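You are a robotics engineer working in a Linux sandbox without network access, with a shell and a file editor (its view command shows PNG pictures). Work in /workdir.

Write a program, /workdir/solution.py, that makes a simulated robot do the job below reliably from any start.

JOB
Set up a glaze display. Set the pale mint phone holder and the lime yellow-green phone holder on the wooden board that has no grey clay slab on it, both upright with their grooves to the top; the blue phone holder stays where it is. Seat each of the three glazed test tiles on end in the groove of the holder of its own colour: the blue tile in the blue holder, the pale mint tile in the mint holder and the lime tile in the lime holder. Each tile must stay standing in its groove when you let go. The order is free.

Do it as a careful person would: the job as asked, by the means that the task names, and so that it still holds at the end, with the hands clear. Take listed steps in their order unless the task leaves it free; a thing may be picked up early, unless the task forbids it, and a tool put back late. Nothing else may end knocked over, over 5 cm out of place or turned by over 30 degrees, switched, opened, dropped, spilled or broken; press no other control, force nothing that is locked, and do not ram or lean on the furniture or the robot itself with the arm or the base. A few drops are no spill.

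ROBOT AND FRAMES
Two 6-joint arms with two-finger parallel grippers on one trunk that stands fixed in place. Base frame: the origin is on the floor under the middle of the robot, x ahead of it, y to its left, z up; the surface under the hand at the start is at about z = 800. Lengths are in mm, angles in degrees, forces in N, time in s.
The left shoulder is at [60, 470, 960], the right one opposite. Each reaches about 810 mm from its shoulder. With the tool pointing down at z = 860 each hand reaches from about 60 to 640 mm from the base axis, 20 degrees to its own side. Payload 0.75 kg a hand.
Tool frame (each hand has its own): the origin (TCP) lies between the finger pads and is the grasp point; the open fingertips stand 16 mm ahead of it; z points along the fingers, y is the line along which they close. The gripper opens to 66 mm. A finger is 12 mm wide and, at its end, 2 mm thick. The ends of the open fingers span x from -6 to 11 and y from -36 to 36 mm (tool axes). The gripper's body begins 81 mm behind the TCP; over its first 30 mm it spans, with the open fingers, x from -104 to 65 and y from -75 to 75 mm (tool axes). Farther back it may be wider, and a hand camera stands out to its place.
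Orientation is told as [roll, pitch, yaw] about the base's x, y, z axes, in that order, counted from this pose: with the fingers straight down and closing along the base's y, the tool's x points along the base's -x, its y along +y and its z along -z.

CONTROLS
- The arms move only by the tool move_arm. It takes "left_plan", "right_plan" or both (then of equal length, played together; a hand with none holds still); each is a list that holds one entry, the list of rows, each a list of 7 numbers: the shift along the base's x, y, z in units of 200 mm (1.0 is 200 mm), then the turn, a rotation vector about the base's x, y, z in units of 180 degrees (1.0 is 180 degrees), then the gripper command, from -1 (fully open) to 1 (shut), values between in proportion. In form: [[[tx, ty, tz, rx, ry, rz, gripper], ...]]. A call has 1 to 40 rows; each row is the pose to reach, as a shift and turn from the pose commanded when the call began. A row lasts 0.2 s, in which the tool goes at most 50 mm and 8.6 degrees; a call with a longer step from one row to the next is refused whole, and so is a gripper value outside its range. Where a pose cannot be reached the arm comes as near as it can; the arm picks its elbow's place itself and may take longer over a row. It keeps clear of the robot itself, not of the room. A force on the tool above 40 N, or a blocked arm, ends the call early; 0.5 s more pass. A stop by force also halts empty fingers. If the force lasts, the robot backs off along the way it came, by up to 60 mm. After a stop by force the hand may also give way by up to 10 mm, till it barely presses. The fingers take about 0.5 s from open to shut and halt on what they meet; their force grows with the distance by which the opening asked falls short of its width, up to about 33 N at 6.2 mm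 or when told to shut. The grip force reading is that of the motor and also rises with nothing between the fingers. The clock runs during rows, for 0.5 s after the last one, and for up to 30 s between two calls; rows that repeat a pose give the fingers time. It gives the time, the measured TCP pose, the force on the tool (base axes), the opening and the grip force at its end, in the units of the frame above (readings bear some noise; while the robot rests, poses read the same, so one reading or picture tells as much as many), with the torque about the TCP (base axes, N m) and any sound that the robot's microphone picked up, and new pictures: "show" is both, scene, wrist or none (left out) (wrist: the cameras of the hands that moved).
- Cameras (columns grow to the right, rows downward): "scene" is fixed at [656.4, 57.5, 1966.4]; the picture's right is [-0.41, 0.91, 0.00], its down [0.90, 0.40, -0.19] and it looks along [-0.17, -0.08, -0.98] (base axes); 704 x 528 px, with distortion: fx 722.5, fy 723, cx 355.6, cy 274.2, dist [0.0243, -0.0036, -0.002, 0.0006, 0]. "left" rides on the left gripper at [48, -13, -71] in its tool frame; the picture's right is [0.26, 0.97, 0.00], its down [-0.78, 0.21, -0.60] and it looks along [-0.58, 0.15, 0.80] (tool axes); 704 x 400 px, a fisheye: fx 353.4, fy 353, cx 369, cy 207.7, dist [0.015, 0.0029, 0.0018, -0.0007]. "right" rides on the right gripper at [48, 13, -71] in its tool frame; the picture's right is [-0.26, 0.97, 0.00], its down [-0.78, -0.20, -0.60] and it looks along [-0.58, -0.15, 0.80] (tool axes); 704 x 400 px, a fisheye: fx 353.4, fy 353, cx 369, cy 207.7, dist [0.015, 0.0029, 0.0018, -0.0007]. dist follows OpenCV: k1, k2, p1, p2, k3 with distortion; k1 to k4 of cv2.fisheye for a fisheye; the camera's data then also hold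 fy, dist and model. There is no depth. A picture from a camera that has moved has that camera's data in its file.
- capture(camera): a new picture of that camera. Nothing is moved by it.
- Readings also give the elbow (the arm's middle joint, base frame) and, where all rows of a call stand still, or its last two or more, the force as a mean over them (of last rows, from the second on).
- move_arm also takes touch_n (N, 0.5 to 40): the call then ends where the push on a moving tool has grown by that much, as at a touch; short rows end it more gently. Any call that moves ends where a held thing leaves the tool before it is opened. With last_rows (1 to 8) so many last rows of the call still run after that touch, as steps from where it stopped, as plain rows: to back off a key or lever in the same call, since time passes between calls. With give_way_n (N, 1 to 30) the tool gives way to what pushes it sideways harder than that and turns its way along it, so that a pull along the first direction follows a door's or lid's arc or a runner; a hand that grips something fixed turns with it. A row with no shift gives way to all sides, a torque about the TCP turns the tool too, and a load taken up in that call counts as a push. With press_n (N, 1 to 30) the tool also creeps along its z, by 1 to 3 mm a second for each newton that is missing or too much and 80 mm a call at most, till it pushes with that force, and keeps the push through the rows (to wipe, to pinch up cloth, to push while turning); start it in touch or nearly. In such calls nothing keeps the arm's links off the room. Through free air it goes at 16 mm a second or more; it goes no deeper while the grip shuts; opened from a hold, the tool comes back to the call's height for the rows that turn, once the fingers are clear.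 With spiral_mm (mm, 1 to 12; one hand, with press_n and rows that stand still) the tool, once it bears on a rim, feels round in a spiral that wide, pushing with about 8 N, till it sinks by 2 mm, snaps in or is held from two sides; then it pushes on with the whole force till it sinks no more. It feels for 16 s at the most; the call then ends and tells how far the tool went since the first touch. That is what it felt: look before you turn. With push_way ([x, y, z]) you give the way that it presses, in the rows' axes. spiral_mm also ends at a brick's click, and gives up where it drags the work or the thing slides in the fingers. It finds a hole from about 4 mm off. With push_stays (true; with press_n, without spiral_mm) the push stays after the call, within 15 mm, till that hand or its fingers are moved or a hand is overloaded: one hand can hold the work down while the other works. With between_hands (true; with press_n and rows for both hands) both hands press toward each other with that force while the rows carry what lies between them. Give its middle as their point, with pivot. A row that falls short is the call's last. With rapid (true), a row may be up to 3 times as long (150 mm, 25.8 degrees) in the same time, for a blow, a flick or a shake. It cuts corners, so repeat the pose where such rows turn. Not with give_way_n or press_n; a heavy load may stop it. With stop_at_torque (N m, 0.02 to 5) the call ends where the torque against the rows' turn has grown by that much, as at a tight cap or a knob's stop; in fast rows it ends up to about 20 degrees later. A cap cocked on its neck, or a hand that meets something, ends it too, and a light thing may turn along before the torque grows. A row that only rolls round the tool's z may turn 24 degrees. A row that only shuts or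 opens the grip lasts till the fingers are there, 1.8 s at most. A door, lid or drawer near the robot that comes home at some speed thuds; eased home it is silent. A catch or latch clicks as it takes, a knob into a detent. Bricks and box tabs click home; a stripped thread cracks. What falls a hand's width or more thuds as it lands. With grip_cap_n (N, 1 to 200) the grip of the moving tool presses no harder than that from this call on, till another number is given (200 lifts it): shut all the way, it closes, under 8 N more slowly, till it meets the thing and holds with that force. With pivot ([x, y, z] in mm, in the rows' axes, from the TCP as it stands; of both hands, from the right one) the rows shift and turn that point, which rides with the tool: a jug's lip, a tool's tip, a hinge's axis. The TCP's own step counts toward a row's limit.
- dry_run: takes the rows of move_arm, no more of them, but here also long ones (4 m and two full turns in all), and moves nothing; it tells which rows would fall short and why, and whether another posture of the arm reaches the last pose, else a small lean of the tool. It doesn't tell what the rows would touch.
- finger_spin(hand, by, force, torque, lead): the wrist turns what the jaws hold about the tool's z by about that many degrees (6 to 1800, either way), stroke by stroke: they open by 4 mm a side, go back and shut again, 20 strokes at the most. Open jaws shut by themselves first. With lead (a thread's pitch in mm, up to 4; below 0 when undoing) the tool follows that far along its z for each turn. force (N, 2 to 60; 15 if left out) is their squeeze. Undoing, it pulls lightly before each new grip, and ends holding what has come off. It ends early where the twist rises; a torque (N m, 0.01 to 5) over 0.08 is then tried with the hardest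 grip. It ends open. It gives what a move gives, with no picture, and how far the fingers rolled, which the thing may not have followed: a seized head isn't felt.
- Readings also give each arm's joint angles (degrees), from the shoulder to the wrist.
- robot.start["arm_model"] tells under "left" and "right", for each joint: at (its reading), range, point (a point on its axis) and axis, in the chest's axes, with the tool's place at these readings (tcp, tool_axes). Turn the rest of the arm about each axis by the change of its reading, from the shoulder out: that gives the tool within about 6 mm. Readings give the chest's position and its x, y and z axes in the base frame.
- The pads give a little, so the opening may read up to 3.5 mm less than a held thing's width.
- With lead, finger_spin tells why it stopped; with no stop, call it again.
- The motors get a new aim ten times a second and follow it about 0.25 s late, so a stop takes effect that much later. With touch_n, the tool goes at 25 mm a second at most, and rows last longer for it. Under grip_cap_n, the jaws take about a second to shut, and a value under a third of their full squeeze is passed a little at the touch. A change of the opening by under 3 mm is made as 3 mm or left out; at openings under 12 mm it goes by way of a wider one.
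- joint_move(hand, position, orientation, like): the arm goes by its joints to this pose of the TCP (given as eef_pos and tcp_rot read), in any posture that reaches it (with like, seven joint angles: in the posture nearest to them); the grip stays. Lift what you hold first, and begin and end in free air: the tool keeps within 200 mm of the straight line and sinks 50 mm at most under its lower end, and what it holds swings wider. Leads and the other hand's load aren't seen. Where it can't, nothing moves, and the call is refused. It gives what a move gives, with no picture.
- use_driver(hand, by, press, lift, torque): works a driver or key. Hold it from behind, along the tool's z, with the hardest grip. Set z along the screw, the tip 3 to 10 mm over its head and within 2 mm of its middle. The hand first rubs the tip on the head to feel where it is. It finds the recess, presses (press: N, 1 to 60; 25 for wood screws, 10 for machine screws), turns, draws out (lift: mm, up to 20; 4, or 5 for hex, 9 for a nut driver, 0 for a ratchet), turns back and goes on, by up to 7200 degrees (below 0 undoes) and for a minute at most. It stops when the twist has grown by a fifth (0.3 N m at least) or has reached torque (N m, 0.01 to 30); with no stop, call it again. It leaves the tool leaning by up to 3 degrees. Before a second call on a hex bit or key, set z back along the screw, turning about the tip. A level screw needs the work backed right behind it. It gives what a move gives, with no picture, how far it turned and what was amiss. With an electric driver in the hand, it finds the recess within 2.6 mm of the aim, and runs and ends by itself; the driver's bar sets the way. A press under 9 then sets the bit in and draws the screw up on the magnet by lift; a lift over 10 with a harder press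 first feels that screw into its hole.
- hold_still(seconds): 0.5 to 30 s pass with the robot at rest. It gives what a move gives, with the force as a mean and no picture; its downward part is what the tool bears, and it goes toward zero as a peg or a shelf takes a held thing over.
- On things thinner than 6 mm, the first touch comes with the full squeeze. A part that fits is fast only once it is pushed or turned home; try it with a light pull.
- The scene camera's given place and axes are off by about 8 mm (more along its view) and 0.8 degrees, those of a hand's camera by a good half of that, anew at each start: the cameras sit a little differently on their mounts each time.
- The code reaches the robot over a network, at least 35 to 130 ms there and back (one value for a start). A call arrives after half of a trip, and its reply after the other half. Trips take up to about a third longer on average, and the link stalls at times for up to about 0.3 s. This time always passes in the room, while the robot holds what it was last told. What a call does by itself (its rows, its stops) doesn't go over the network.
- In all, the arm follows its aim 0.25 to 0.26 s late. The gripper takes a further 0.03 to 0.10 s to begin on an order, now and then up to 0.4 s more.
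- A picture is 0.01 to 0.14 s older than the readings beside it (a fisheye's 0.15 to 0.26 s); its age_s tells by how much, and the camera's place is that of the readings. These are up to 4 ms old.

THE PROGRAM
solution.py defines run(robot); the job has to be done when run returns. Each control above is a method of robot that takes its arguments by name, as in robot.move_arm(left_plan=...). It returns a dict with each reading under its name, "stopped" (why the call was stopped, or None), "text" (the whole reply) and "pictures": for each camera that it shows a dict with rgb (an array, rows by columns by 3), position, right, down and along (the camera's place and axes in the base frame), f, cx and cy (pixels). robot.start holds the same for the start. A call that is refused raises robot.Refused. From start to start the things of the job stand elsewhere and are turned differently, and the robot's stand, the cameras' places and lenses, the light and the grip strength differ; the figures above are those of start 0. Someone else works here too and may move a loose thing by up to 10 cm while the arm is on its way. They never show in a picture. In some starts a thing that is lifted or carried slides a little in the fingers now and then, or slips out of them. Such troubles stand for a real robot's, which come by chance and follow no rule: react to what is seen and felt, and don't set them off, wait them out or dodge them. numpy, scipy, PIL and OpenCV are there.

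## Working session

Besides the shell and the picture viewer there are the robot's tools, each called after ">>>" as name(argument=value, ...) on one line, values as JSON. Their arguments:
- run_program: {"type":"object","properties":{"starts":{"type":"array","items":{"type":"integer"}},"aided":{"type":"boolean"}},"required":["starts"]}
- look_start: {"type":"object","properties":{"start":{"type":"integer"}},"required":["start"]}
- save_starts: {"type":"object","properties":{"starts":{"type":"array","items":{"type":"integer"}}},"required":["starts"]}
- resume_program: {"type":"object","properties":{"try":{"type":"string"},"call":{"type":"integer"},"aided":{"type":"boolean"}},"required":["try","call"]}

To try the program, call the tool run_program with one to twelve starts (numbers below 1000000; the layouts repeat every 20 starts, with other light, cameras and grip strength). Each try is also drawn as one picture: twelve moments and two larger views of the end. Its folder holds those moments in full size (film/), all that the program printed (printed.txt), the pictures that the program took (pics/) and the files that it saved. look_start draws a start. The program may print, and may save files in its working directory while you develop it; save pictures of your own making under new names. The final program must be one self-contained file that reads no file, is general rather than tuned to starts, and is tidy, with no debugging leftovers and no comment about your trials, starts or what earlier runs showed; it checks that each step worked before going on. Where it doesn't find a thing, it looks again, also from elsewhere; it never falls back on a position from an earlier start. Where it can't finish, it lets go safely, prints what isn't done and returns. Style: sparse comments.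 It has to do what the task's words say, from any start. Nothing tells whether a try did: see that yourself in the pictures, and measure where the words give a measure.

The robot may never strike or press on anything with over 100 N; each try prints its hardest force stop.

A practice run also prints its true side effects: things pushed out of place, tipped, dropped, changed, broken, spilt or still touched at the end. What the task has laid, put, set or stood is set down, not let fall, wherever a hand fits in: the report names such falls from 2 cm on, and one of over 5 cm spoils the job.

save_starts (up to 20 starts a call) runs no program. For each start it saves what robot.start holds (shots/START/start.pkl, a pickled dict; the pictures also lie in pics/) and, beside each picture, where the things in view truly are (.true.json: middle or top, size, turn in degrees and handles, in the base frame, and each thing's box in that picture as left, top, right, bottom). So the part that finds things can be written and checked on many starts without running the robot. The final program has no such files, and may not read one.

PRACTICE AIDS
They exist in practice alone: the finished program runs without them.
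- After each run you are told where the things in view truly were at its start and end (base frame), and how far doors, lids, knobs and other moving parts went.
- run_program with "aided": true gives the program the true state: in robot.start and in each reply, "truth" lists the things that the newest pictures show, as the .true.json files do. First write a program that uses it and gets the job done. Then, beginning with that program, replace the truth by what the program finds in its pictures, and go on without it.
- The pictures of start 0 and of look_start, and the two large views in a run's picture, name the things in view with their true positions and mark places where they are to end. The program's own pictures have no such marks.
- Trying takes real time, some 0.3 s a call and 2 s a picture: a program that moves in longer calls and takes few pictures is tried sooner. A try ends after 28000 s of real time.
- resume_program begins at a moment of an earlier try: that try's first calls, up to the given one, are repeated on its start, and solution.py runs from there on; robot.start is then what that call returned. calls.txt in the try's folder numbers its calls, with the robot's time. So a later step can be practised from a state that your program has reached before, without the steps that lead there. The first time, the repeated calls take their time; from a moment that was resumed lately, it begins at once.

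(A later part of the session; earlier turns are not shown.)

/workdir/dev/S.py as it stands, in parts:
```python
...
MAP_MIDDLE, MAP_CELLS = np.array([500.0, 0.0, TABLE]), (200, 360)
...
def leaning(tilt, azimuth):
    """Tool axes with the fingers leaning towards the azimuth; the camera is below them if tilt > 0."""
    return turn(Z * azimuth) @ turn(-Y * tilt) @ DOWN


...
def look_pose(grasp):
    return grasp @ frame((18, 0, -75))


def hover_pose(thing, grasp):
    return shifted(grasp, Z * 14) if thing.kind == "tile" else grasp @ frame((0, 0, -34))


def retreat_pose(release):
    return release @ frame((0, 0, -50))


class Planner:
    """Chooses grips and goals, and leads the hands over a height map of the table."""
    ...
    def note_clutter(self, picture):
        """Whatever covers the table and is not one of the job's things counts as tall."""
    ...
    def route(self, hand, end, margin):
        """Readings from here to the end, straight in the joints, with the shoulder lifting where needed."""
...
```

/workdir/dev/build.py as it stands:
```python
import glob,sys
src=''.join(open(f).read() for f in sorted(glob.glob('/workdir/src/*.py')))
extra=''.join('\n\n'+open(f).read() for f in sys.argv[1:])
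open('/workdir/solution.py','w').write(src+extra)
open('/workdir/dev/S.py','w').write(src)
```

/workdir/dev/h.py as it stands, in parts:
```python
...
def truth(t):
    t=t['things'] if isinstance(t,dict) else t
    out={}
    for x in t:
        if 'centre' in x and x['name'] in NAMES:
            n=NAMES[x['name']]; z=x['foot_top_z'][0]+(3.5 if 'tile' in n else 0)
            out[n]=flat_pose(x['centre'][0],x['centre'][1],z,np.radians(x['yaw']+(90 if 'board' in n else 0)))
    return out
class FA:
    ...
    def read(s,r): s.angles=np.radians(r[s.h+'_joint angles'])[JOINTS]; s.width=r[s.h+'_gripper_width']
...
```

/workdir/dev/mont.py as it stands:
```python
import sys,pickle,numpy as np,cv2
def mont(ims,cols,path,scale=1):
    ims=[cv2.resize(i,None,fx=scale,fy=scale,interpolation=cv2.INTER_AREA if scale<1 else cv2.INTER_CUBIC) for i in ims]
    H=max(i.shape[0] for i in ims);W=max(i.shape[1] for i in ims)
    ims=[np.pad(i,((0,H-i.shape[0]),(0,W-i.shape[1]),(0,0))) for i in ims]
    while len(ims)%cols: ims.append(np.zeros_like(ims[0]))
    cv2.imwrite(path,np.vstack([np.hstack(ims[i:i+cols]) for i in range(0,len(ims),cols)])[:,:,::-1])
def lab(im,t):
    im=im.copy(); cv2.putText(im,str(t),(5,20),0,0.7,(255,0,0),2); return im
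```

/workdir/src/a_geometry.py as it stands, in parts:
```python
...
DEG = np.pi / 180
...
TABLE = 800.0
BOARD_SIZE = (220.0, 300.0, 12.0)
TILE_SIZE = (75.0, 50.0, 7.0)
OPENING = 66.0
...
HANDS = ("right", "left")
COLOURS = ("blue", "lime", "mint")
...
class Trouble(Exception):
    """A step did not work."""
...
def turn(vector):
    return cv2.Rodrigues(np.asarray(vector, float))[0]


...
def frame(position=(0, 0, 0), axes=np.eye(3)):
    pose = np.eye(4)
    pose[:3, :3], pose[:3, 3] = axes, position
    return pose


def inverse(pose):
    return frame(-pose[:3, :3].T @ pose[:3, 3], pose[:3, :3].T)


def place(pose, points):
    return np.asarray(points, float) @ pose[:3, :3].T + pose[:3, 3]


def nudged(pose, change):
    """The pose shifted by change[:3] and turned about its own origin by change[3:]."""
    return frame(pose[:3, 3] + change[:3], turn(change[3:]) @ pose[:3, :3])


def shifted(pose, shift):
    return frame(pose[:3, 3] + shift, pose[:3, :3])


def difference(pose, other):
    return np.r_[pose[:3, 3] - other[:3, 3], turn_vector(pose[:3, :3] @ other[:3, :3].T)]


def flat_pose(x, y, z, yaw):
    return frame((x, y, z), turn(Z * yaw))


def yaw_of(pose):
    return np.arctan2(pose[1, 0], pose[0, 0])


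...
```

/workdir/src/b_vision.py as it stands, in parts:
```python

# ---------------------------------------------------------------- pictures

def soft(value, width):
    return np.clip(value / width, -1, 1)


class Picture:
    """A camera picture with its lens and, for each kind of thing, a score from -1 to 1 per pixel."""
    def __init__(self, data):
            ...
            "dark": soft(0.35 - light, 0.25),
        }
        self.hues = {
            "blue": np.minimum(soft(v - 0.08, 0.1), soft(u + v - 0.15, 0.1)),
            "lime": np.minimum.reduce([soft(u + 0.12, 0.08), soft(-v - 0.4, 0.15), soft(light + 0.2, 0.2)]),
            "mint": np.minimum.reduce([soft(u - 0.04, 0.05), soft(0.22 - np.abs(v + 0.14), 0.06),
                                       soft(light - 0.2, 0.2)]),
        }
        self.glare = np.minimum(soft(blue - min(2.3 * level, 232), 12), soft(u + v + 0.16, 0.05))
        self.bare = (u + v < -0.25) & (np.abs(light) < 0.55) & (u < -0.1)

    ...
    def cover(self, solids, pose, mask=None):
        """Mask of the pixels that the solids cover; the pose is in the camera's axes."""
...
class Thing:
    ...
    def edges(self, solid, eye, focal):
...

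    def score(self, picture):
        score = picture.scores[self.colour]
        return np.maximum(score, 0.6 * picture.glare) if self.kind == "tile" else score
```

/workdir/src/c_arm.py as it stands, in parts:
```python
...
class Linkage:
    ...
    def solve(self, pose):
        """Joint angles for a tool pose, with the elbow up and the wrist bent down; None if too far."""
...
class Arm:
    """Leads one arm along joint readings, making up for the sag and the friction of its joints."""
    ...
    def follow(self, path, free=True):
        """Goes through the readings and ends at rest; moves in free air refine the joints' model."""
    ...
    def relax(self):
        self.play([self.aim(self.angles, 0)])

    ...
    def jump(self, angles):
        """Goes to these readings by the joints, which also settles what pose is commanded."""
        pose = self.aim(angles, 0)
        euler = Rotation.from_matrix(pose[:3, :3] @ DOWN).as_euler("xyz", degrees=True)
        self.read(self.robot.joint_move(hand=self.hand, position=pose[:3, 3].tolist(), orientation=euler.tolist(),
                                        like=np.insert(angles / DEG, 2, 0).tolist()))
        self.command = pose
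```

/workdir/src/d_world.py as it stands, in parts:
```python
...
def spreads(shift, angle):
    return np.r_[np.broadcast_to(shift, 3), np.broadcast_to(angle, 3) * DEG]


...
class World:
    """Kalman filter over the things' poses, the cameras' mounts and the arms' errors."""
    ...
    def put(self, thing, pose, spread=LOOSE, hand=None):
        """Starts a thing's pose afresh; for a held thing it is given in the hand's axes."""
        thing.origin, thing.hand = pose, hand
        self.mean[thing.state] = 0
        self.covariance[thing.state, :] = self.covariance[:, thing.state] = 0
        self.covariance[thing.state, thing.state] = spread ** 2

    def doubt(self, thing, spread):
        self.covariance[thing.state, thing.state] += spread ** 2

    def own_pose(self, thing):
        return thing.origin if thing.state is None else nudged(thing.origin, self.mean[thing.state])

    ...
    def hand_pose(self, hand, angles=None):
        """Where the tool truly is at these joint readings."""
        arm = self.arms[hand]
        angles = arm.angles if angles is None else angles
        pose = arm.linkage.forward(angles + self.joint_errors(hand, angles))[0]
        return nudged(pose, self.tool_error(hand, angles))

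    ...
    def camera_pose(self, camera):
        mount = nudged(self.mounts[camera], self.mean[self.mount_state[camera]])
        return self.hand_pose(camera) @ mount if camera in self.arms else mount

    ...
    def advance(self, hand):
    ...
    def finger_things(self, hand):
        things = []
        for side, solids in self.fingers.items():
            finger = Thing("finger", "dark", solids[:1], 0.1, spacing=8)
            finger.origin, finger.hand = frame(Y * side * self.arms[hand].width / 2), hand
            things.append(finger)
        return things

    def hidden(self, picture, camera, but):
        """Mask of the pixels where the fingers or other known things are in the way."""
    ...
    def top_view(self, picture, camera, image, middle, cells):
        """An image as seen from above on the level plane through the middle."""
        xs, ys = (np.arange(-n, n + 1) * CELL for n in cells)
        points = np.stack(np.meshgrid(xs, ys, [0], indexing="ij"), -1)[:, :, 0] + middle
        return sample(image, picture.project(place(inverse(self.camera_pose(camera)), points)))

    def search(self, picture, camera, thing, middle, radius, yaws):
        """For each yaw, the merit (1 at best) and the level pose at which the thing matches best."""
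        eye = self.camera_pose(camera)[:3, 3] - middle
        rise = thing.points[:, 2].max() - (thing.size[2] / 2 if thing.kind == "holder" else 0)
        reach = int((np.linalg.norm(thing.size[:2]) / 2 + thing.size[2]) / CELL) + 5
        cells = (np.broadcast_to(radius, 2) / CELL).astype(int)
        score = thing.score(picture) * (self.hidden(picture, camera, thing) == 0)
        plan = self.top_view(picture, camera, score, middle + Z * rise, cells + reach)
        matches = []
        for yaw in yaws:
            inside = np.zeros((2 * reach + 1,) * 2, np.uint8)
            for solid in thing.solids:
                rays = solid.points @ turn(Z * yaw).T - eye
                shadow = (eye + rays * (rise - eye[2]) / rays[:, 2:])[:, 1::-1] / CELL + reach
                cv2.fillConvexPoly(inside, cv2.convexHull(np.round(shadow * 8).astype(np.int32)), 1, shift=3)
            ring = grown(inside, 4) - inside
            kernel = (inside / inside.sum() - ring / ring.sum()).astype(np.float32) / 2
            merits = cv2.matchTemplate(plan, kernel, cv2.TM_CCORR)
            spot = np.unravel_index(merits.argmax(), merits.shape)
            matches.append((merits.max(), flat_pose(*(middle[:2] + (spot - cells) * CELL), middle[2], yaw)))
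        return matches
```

View /workdir/view/a.png

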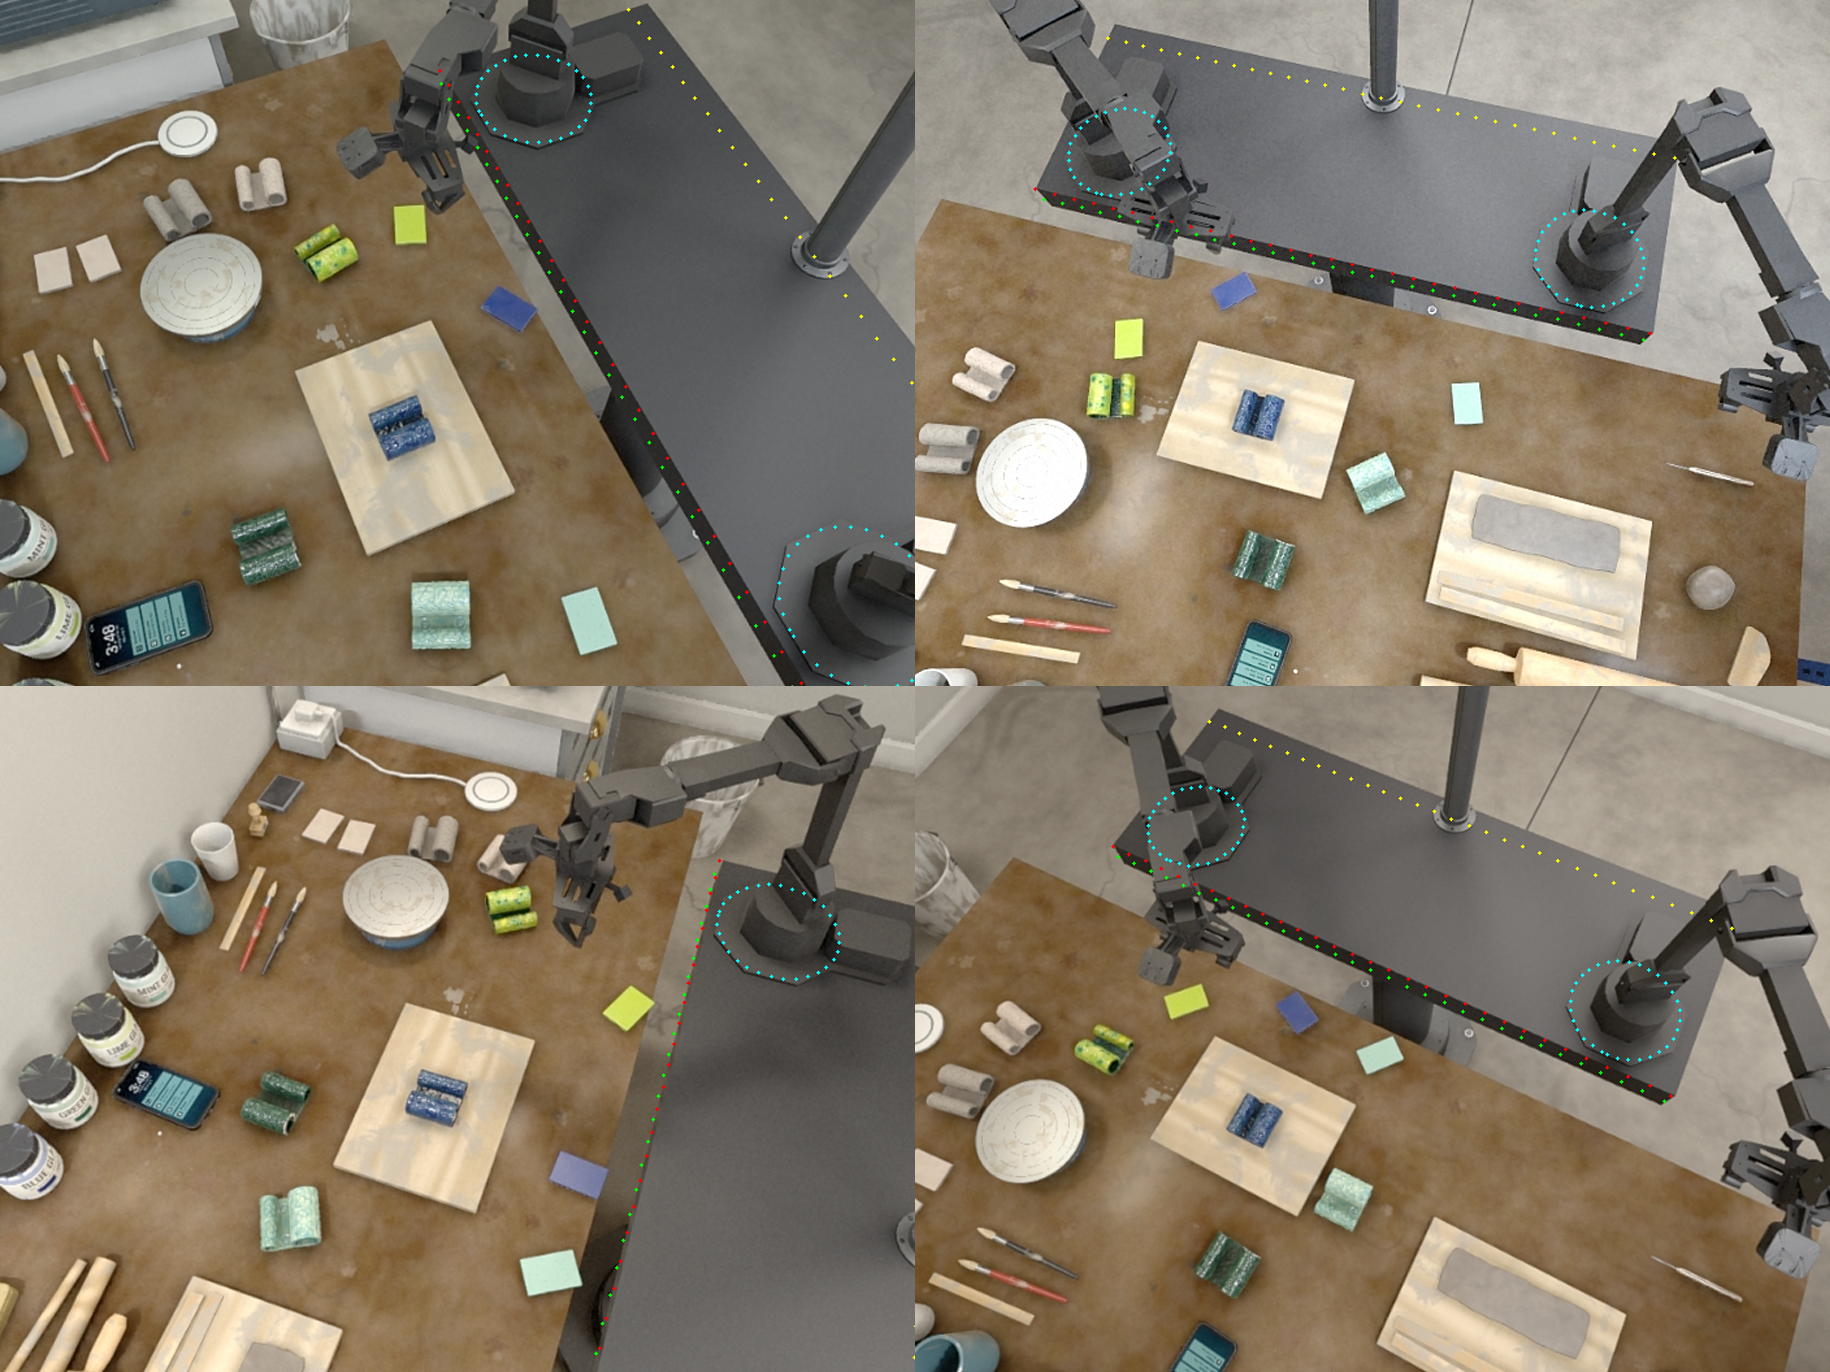

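```bash
cd /workdir; python - <<'E'
p='src/b_vision.py'; s=open(p).read()
a=s.index('    def score(self, picture):')
s=s[:a]+'''    def score(self, picture):
        """Generous, for finding edges. Glare may wash out a tile that lies on the table."""
        score = picture.scores[self.colour]
        if self.kind == "tile" and self.hand is None and self.origin[2, 3] < TABLE + 6:
            return np.maximum(score, 0.6 * picture.glare)
        return score

    def match(self, picture):
        """Strict, for telling the thing from others."""
        if self.kind == "board":
            return np.maximum.reduce([picture.scores["wood"] - picture.grey, *picture.hues.values()])
        hue = picture.hues[self.colour]
        return hue if self.kind == "tile" else 0.6 * hue + 0.4 * picture.scores[self.colour]
'''
s=s.replace('''        self.glare = np.minimum(soft(blue - min(2.3 * level, 232), 12), soft(u + v + 0.16, 0.05))
''','''        self.glare = soft(green - min(2.4 * level, 236), 10)
        self.grey = (u + v > -0.17) & (green < 225)
''')
open(p,'w').write(s)
p='src/d_world.py'; s=open(p).read()
s=s.replace('def search(self, picture, camera, thing, middle, radius, yaws):','def search(self, picture, camera, thing, score, middle, radius, yaws):')
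s=s.replace('''        score = thing.score(picture) * (self.hidden(picture, camera, thing) == 0)
        plan =''','''        score = (score * (self.hidden(picture, camera, thing) == 0)).astype(np.float32)
        plan =''')
s+='''
    def on_board(self, points, margin=0.0):
        local = place(inverse(self.pose(self.board)), points)
        return bool((np.abs(local[..., :2]) < self.board.size[:2] / 2 - margin).all())

    def resting(self, thing, position):
        """The position at the height where the thing lies there."""
        level = TABLE + BOARD_SIZE[2] * (thing is not self.board and self.on_board(position))
        return np.array([*position[:2], level - thing.points[:, 2].min()])

    def choose(self, picture, camera, thing, poses, spread, reach):
        """Fits the thing from each of the poses and keeps the best. Returns its share and its lead."""
        before, results = (self.mean.copy(), self.covariance.copy()), []
        for pose in poses:
            self.mean, self.covariance = (array.copy() for array in before)
            self.put(thing, pose, spread, thing.hand)
            results.append((self.fit(picture, camera, [thing], reach)[0][0], self.own_pose(thing)))
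        results.sort(key=lambda result: -result[0])
        self.mean, self.covariance = before
        self.put(thing, results[0][1], spread, thing.hand)
        return results[0][0], results[0][0] - results[-1 if len(poses) == 1 else 1][0]
'''
open(p,'w').write(s)
E
cat > src/f_job.py <<'E'


# ---------------------------------------------------------------- the job

NEARBY = spreads((8, 8, 0.2), (0.15, 0.15, 6))
SETTLED = spreads((1.5, 1.5, 0.2), (0.15, 0.15, 1.5))
IN_HAND = spreads((2.5, 0.7, 2.5), (2, 3, 1.5))


def best_of(matches):
    return max(matches, key=lambda match: match[0])


def tilt_of(axis):
    return np.arccos(min(abs(axis[2]), 1))


class Job:
    def __init__(self, robot):
        self.robot = robot
        self.arms = {hand: Arm(robot, hand) for hand in HANDS}
        self.world = World(robot.start, self.arms)
        self.planner = Planner(self.world)
        self.out = set()
        self.seated = set()

    # ---- moving

    def angles_for(self, hand, pose):
        angles = self.world.angles_for(hand, pose)
        limits = self.arms[hand].linkage.limits
        if angles is None or (angles < limits[:, 0]).any() or (angles > limits[:, 1]).any():
            raise Trouble(f"a pose is out of the {hand} arm's reach")
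        return angles

    def travel(self, hand, pose, margin=25):
        for other in self.out - {hand}:
            self.park(other)
        self.out.add(hand)
        self.arms[hand].follow(self.planner.route(hand, self.angles_for(hand, pose), margin))

    def slide(self, hand, pose, free=True, step=12):
        """Moves the tool in a straight line."""
        start = self.world.hand_pose(hand)
        change = difference(pose, start)
        count = int(max(np.linalg.norm(change[:3]) / step, np.linalg.norm(change[3:]) / (4 * DEG))) + 1
        path = [self.angles_for(hand, nudged(start, change * (k + 1) / count)) for k in range(count)]
        self.arms[hand].follow(path, free)

    def reach(self, hand, pose, within=1.2):
        for _ in range(4):
            miss = difference(pose, self.world.hand_pose(hand))
            if np.linalg.norm(miss[:3]) < within and np.linalg.norm(miss[3:]) < 0.6 * within * DEG:
                return
            self.slide(hand, pose)

    def touch_down(self, hand, pose):
        """Lowers the tool to the pose and on till it is held up, then takes the pressure off."""
        for depth in (3, 7, 11, 15):
            self.slide(hand, shifted(pose, -Z * depth), free=False, step=4)
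            if self.world.hand_pose(hand)[2, 3] > pose[2, 3] - depth + 3:
                self.arms[hand].relax()
                return
        raise Trouble("nothing was felt below the hand")

    def rest_angles(self, hand):
        linkage = self.arms[hand].linkage
        azimuth = np.sign(linkage.shoulder[1]) * 35 * DEG
        return linkage.solve(frame(linkage.shoulder + turn(Z * azimuth) @ (290, 0, 50), leaning(0, azimuth)))

    def park(self, hand):
        self.arms[hand].follow(self.planner.route(hand, self.rest_angles(hand), 30))
        self.out.discard(hand)

    # ---- looking

    def picture(self, camera):
        if camera in self.arms:
            self.world.advance(camera)
        return Picture(self.robot.capture(camera=camera)["pictures"][camera])

    def fit(self, picture, camera, reach):
        """Fits all known things; returns the share of each one's outline that was found."""
        things = [thing for thing in self.world.things if thing.origin is not None and thing.hand in (None, camera)]
        shares, counts = self.world.fit(picture, camera, things, reach)
        return dict(zip(things, shares * (counts >= 12)))

    def spot(self, picture, thing):
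        """Finds a thing anywhere within reach in the scene picture; None if it is not there."""
        world = self.world
        scores = [thing.match(picture)]
        if thing.kind == "tile":
            board = picture.cover(world.board.solids, inverse(world.camera_pose("scene")) @ world.pose(world.board))
            scores.append(np.where(board > 0, 0, np.maximum(scores[0], picture.scores["wood"])))
        for score in scores:
            merit, pose = best_of(world.search(picture, "scene", thing, score, np.array([490, 0, TABLE]),
                                               (300, 520), np.arange(-90, 90, 15) * DEG))
            merit, pose = best_of(world.search(picture, "scene", thing, score, world.resting(thing, pose[:3, 3]),
                                               30, yaw_of(pose) + np.arange(-12, 13, 3) * DEG))
            if merit > 0.6:
                return pose
        return None

    def survey(self):
        """Brings all places up to date from the scene camera, with both arms out of the way."""
        for hand in list(self.out):
            self.park(hand)
        world, picture = self.world, self.picture("scene")
        for thing in world.things:
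            if thing in self.seated:
                continue
            known = None if thing.origin is None else world.pose(thing)
            pose = self.spot(picture, thing)
            if pose is None:
                thing.origin = None
            elif known is None or not self.alike(thing, pose, known):
                world.put(thing, pose, NEARBY)
            if world.board.origin is None:
                raise Trouble("the board is not in view")
        self.fit(picture, "scene", 6)
        self.planner.note_clutter(picture)

    @staticmethod
    def alike(thing, pose, other):
        period = np.pi / 2 if thing.kind == "holder" else np.pi
        twist = (yaw_of(pose) - yaw_of(other) + period / 2) % period - period / 2
        return np.linalg.norm(pose[:3, 3] - other[:3, 3]) < 8 and abs(twist) < 12 * DEG

    def calibrate(self, hand):
        """Looks down on the board: the fingers tell the camera's mount, the board the arm's errors."""
        world = self.world
        side = np.sign(self.arms[hand].linkage.shoulder[1])
        axes = leaning(-36 * DEG, np.pi)
        eye = world.pose(world.board)[:3, 3] + (-25, 20 * side, 205)
        self.travel(hand, frame(eye - axes @ world.mounts[hand][:3, 3], axes))
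        picture = self.picture(hand)
        shares, _ = world.fit(picture, hand, world.finger_things(hand), 40)
        if shares.min() < 0.2:
            raise Trouble(f"the {hand} fingers were not seen")
        world.fit(picture, hand, [world.board], 70)
        self.find(picture, hand, world.holders["blue"])

    def find(self, picture, hand, thing):
        """Finds a thing near its supposed place in a hand's picture, and which way a holder faces."""
        world = self.world
        pose, score = world.pose(thing), thing.score(picture)
        turns = np.arange(4 if thing.kind == "holder" else 1) * 90
        matches = [best_of(world.search(picture, hand, thing, score, world.resting(thing, pose[:3, 3]), 40,
                                        yaw_of(pose) + (quarter + np.arange(-21, 22, 3)) * DEG)) for quarter in turns]
        share, lead = world.choose(picture, hand, thing, [pose for _, pose in matches], NEARBY, 12)
        if self.fit(picture, hand, 20)[thing] < 0.5:
            raise Trouble(f"the {thing.name} is not where it was")
        return lead

    def track(self, hand, things, reach=14):
        """Looks again, and makes sure that the things are where they are thought to be."""
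        for thing in things:
            self.world.doubt(thing, IN_HAND if thing.hand else SETTLED)
        shares = self.fit(self.picture(hand), hand, reach)
        for thing in things:
            if shares[thing] < 0.4:
                raise Trouble(f"the {thing.name} is not where it should be")

    # ---- handling

    def approach(self, thing):
        """Brings a hand before the thing and returns the plan for it."""
        world, plan = self.world, self.planner.plan(thing)
        for _ in range(4):
            hand = plan.hand
            self.travel(hand, look_pose(world.pose(thing) @ plan.grip))
            self.find(self.picture(hand), hand, thing)
            plan = self.planner.plan(thing)
            miss = difference(look_pose(world.pose(thing) @ plan.grip), world.hand_pose(hand))
            if plan.hand == hand and np.linalg.norm(miss[:3]) < 45 and np.linalg.norm(miss[3:]) < 22 * DEG:
                return plan
        raise Trouble(f"the {thing.name} could not be approached")

    def take(self, thing):
        world, plan = self.world, self.approach(thing)
        hand, arm = plan.hand, self.arms[plan.hand]
        arm.opening = plan.opening
        self.slide(hand, hover_pose(thing, world.pose(thing) @ plan.grip))
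        self.track(hand, [thing])
        grasp = world.pose(thing) @ plan.grip
        self.reach(hand, hover_pose(thing, grasp), 2)
        if thing.kind == "tile":
            self.touch_down(hand, grasp)
        else:
            self.reach(hand, grasp)
        self.track(hand, [thing])
        grip = inverse(world.pose(thing)) @ world.hand_pose(hand)
        arm.grip(0)
        if abs(arm.width - (TILE_SIZE[1] if thing.kind == "tile" else plan.opening - 14)) > 6:
            raise Trouble(f"the grip on the {thing.name} is {arm.width:.0f} mm wide")
        held = inverse(grip)
        held[1] = inverse(plan.grip)[1]
        held[:3, :3] = Rotation.from_matrix(held[:3, :3]).as_matrix()
        world.put(thing, held, IN_HAND, hand)
        self.slide(hand, shifted(world.hand_pose(hand), Z * 25))
        self.track(hand, [thing])
        return plan

    def let_go(self, thing, opening):
        world, hand = self.world, thing.hand
        pose = world.pose(thing)
        self.arms[hand].grip(opening)
        self.slide(hand, retreat_pose(world.hand_pose(hand)), step=8)
        self.arms[hand].opening = OPENING
        return pose

    def set_holder(self, holder):
        world, plan = self.world, self.take(holder)
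        hand = plan.hand
        self.travel(hand, shifted(plan.goal, Z * 16) @ inverse(world.own_pose(holder)), 14)
        self.track(hand, [holder])
        release = plan.goal @ inverse(world.own_pose(holder))
        self.reach(hand, shifted(release, Z * 10), 2)
        self.touch_down(hand, release)
        pose = self.let_go(holder, plan.opening)
        world.put(holder, flat_pose(*world.resting(holder, pose[:3, 3]), yaw_of(pose)), NEARBY)
        self.track(hand, [holder])

    def seat_tile(self, tile):
        world, plan = self.world, self.take(tile)
        hand, holder = plan.hand, world.holders[tile.colour]
        seat = inverse(world.pose(holder)) @ plan.goal

        def release(height):
            return shifted(world.pose(holder) @ seat, Z * height) @ inverse(world.own_pose(tile))

        self.travel(hand, release(55), 14)
        self.track(hand, [tile, holder], 20)
        self.slide(hand, release(40))
        self.track(hand, [tile, holder])
        self.reach(hand, release(36))
        self.reach(hand, release(12))
        self.track(hand, [holder])
        self.reach(hand, release(9))
        self.touch_down(hand, release(0))
        self.track(hand, [holder])
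        pose = self.let_go(tile, OPENING)
        world.put(tile, pose, spreads((3, 3, 1), (6, 6, 3)))
        self.seated.add(tile)
        self.track(hand, [tile, holder])

    def work(self):
        world = self.world
        for hand, arm in self.arms.items():
            arm.jump(self.rest_angles(hand))
        self.survey()
        for hand in HANDS:
            self.calibrate(hand)
        for colour in ("mint", "lime"):
            self.set_holder(world.holders[colour])
        self.survey()
        for colour in COLOURS:
            self.seat_tile(world.tiles[colour])
        self.survey()


def run(robot):
    Job(robot).work()
E
python dev/build.py
cat > dev/t7.py <<'E'
from h import *
class FR:
    def __init__(s,st): s.start=st
    def capture(s,camera): return s.start
ims=[]
for s in range(20):
    st=pickle.load(open(f'shots/{s}/start.pkl','rb')); J=Job(FR(st)); W=J.world; T=truth(json.load(open(f'shots/{s}/pics/000_scene.true.json')))
    mer=[]; o=W.search
    def se(*a):
        r=o(*a)
        if np.isscalar(a[5]): mer.append(round(float(best_of(r)[0]),2))
        return r
    W.search=se
    t0=time.time(); J.survey(); t1=time.time()-t0; out=[]
    for t in W.things:
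        if t.origin is None or t.name not in T: out.append(t.name+(' LOST' if t.origin is None else ' ?')); continue
        p=W.pose(t); per=90 if t.kind=='holder' else 180; d=p[:3,3]-T[t.name][:3,3]
        out.append(f"{d[0]:.0f},{d[1]:.0f},{(np.degrees(yaw_of(p)-yaw_of(T[t.name]))+per/2)%per-per/2:.0f}")
    print(s,round(t1,1),out,mer)
    pic=Picture(st['pictures']['scene']); im=np.stack([W.top_view(pic,'scene',np.ascontiguousarray(pic.rgb[...,k]),MAP_MIDDLE,MAP_CELLS) for k in range(3)],-1); im[...,0]+=J.planner.clutter*80; ims.append(lab(im.clip(0,255).astype(np.uint8)[60:340,60:660],s))
mont(ims,4,'view/a.png',.8)
E
python dev/t7.py
```

```text
0 0.4 ['9,-10,-0', '8,-11,0', '8,-14,-0', '9,-8,-0', '6,-10,-0', '8,-12,-0', '7,-9,0'] [0.96, 0.85, 0.73, 0.91, 0.89, 0.93, 0.92]
1 0.4 ['-23,5,-0', '-23,4,1', '-23,-1,0', '-20,3,1', '-24,4,-1', '-28,3,-5', '-22,5,-1'] [0.93, 0.75, 0.69, 0.89, 0.83, 0.74, 0.91]
2 0.3 ['3,-15,0', '5,-16,1', 'lime holder LOST', '4,-15,0', '3,-16,0', '3,-19,0', '3,-16,-0'] [0.94, 0.75, 0.59, 0.89, 0.73, 0.87, 0.9]
3 0.3 ['11,-10,-0', '9,-11,-0', '6,-10,2', '9,-12,-2', '10,-10,-0', '8,-12,-1', '11,-11,-0'] [0.93, 0.77, 0.83, 0.88, 0.82, 0.89, 0.9]
4 0.3 ['11,0,-1', '10,-1,-0', '10,-4,-1', '13,-2,-1', '11,2,-1', '7,1,-1', '15,0,-1'] [0.9, 0.8, 0.71, 0.92, 0.86, 0.9, 0.91]
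5 0.3 ['-12,-11,1', '-11,-11,1', '-2,-12,-2', '-14,-11,-2', '-11,-14,1', '-6,-17,1', '-14,-12,1'] [0.88, 0.81, 0.67, 0.86, 0.86, 0.86, 0.91]
6 0.3 ['-7,9,-1', '-8,8,-1', '-10,1,1', '-5,8,-0', '-10,9,-2', '-12,6,-1', '-5,9,-0'] [0.91, 0.83, 0.77, 0.93, 0.86, 0.89, 0.92]
7 0.3 ['7,11,-1', '7,10,-1', '8,8,-0', '13,9,-1', '6,12,-1', '4,10,-1', '8,12,-1'] [0.9, 0.79, 0.71, 0.84, 0.84, 0.92, 0.92]
8 0.3 ['-14,4,-0', '-13,3,0', 'lime holder LOST', '-13,5,0', '-15,3,-1', '-16,1,1', '-15,5,0'] [0.9, 0.84, 0.58, 0.91, 0.9, 0.87, 0.77]
9 0.3 ['6,-4,0', '7,-5,0', '9,-12,-5', '4,-5,-1', '6,-8,1', '7,-8,-1', '6,-6,0'] [0.93, 0.69, 0.72, 0.87, 0.83, 0.89, 0.92]
10 0.3 ['-0,7,0', '0,6,0', '1,4,-1', '-3,11,0', '-4,7,-1', '0,7,0', '-5,9,0'] [0.95, 0.83, 0.74, 0.86, 0.81, 0.92, 0.9]
11 0.3 ['-7,7,-1', '-8,6,-1', '-204,51,15', '-2,5,-1', '-13,10,-1', '214,-56,-18', '-1,12,-2'] [0.93, 0.82, 0.6, 0.89, 0.8, 0.69, 0.91]
12 0.3 ['-6,9,0', '-6,8,1', '-6,3,-1', '-7,8,-0', '-7,7,-0', '-6,7,-1', '-8,8,0'] [0.91, 0.78, 0.67, 0.91, 0.84, 0.88, 0.89]
13 0.3 ['-7,-5,1', '-8,-5,1', '-5,-10,-0', '-11,-4,0', '-9,-7,1', '-7,-9,0', '-11,-6,1'] [0.95, 0.84, 0.7, 0.86, 0.88, 0.86, 0.9]
14 0.3 ['5,11,-0', '4,10,0', '4,5,0', '4,10,-0', '4,10,1', '4,9,1', '3,12,-0'] [0.91, 0.77, 0.73, 0.86, 0.78, 0.91, 0.85]
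15 0.3 ['-9,-15,-1', '-9,-16,-1', '-14,-22,-2', '-3,-14,-2', '-9,-12,-1', '-16,-17,-1', '-6,-11,-2'] [0.87, 0.85, 0.67, 0.9, 0.89, 0.68, 0.91]
16 0.3 ['2,-23,1', '4,-27,1', '9,-39,3', '1,-23,0', '1,-29,1', '3,-39,1', '-0,-24,0'] [0.86, 0.76, 0.74, 0.88, 0.74, 0.91, 0.92]
17 0.3 ['16,-1,-0', '16,-2,-0', '13,-10,-1', '17,-1,-0', '15,-1,-0', '13,-3,0', '17,0,-0'] [0.89, 0.82, 0.76, 0.9, 0.84, 0.88, 0.9]
18 0.3 ['-12,-4,0', '-11,-5,1', '-10,-7,-1', '-12,-3,1', '-13,-7,1', '-12,-10,-0', '-14,-5,1'] [0.85, 0.81, 0.78, 0.91, 0.88, 0.88, 0.92]
19 0.4 ['2,-7,-0', '3,-7,-0', '6,-9,1', '3,-7,1', '2,-7,1', '3,-10,-1', '3,-7,-0'] [0.93, 0.76, 0.65, 0.83, 0.89, 0.45, 0.7, 0.9]
```

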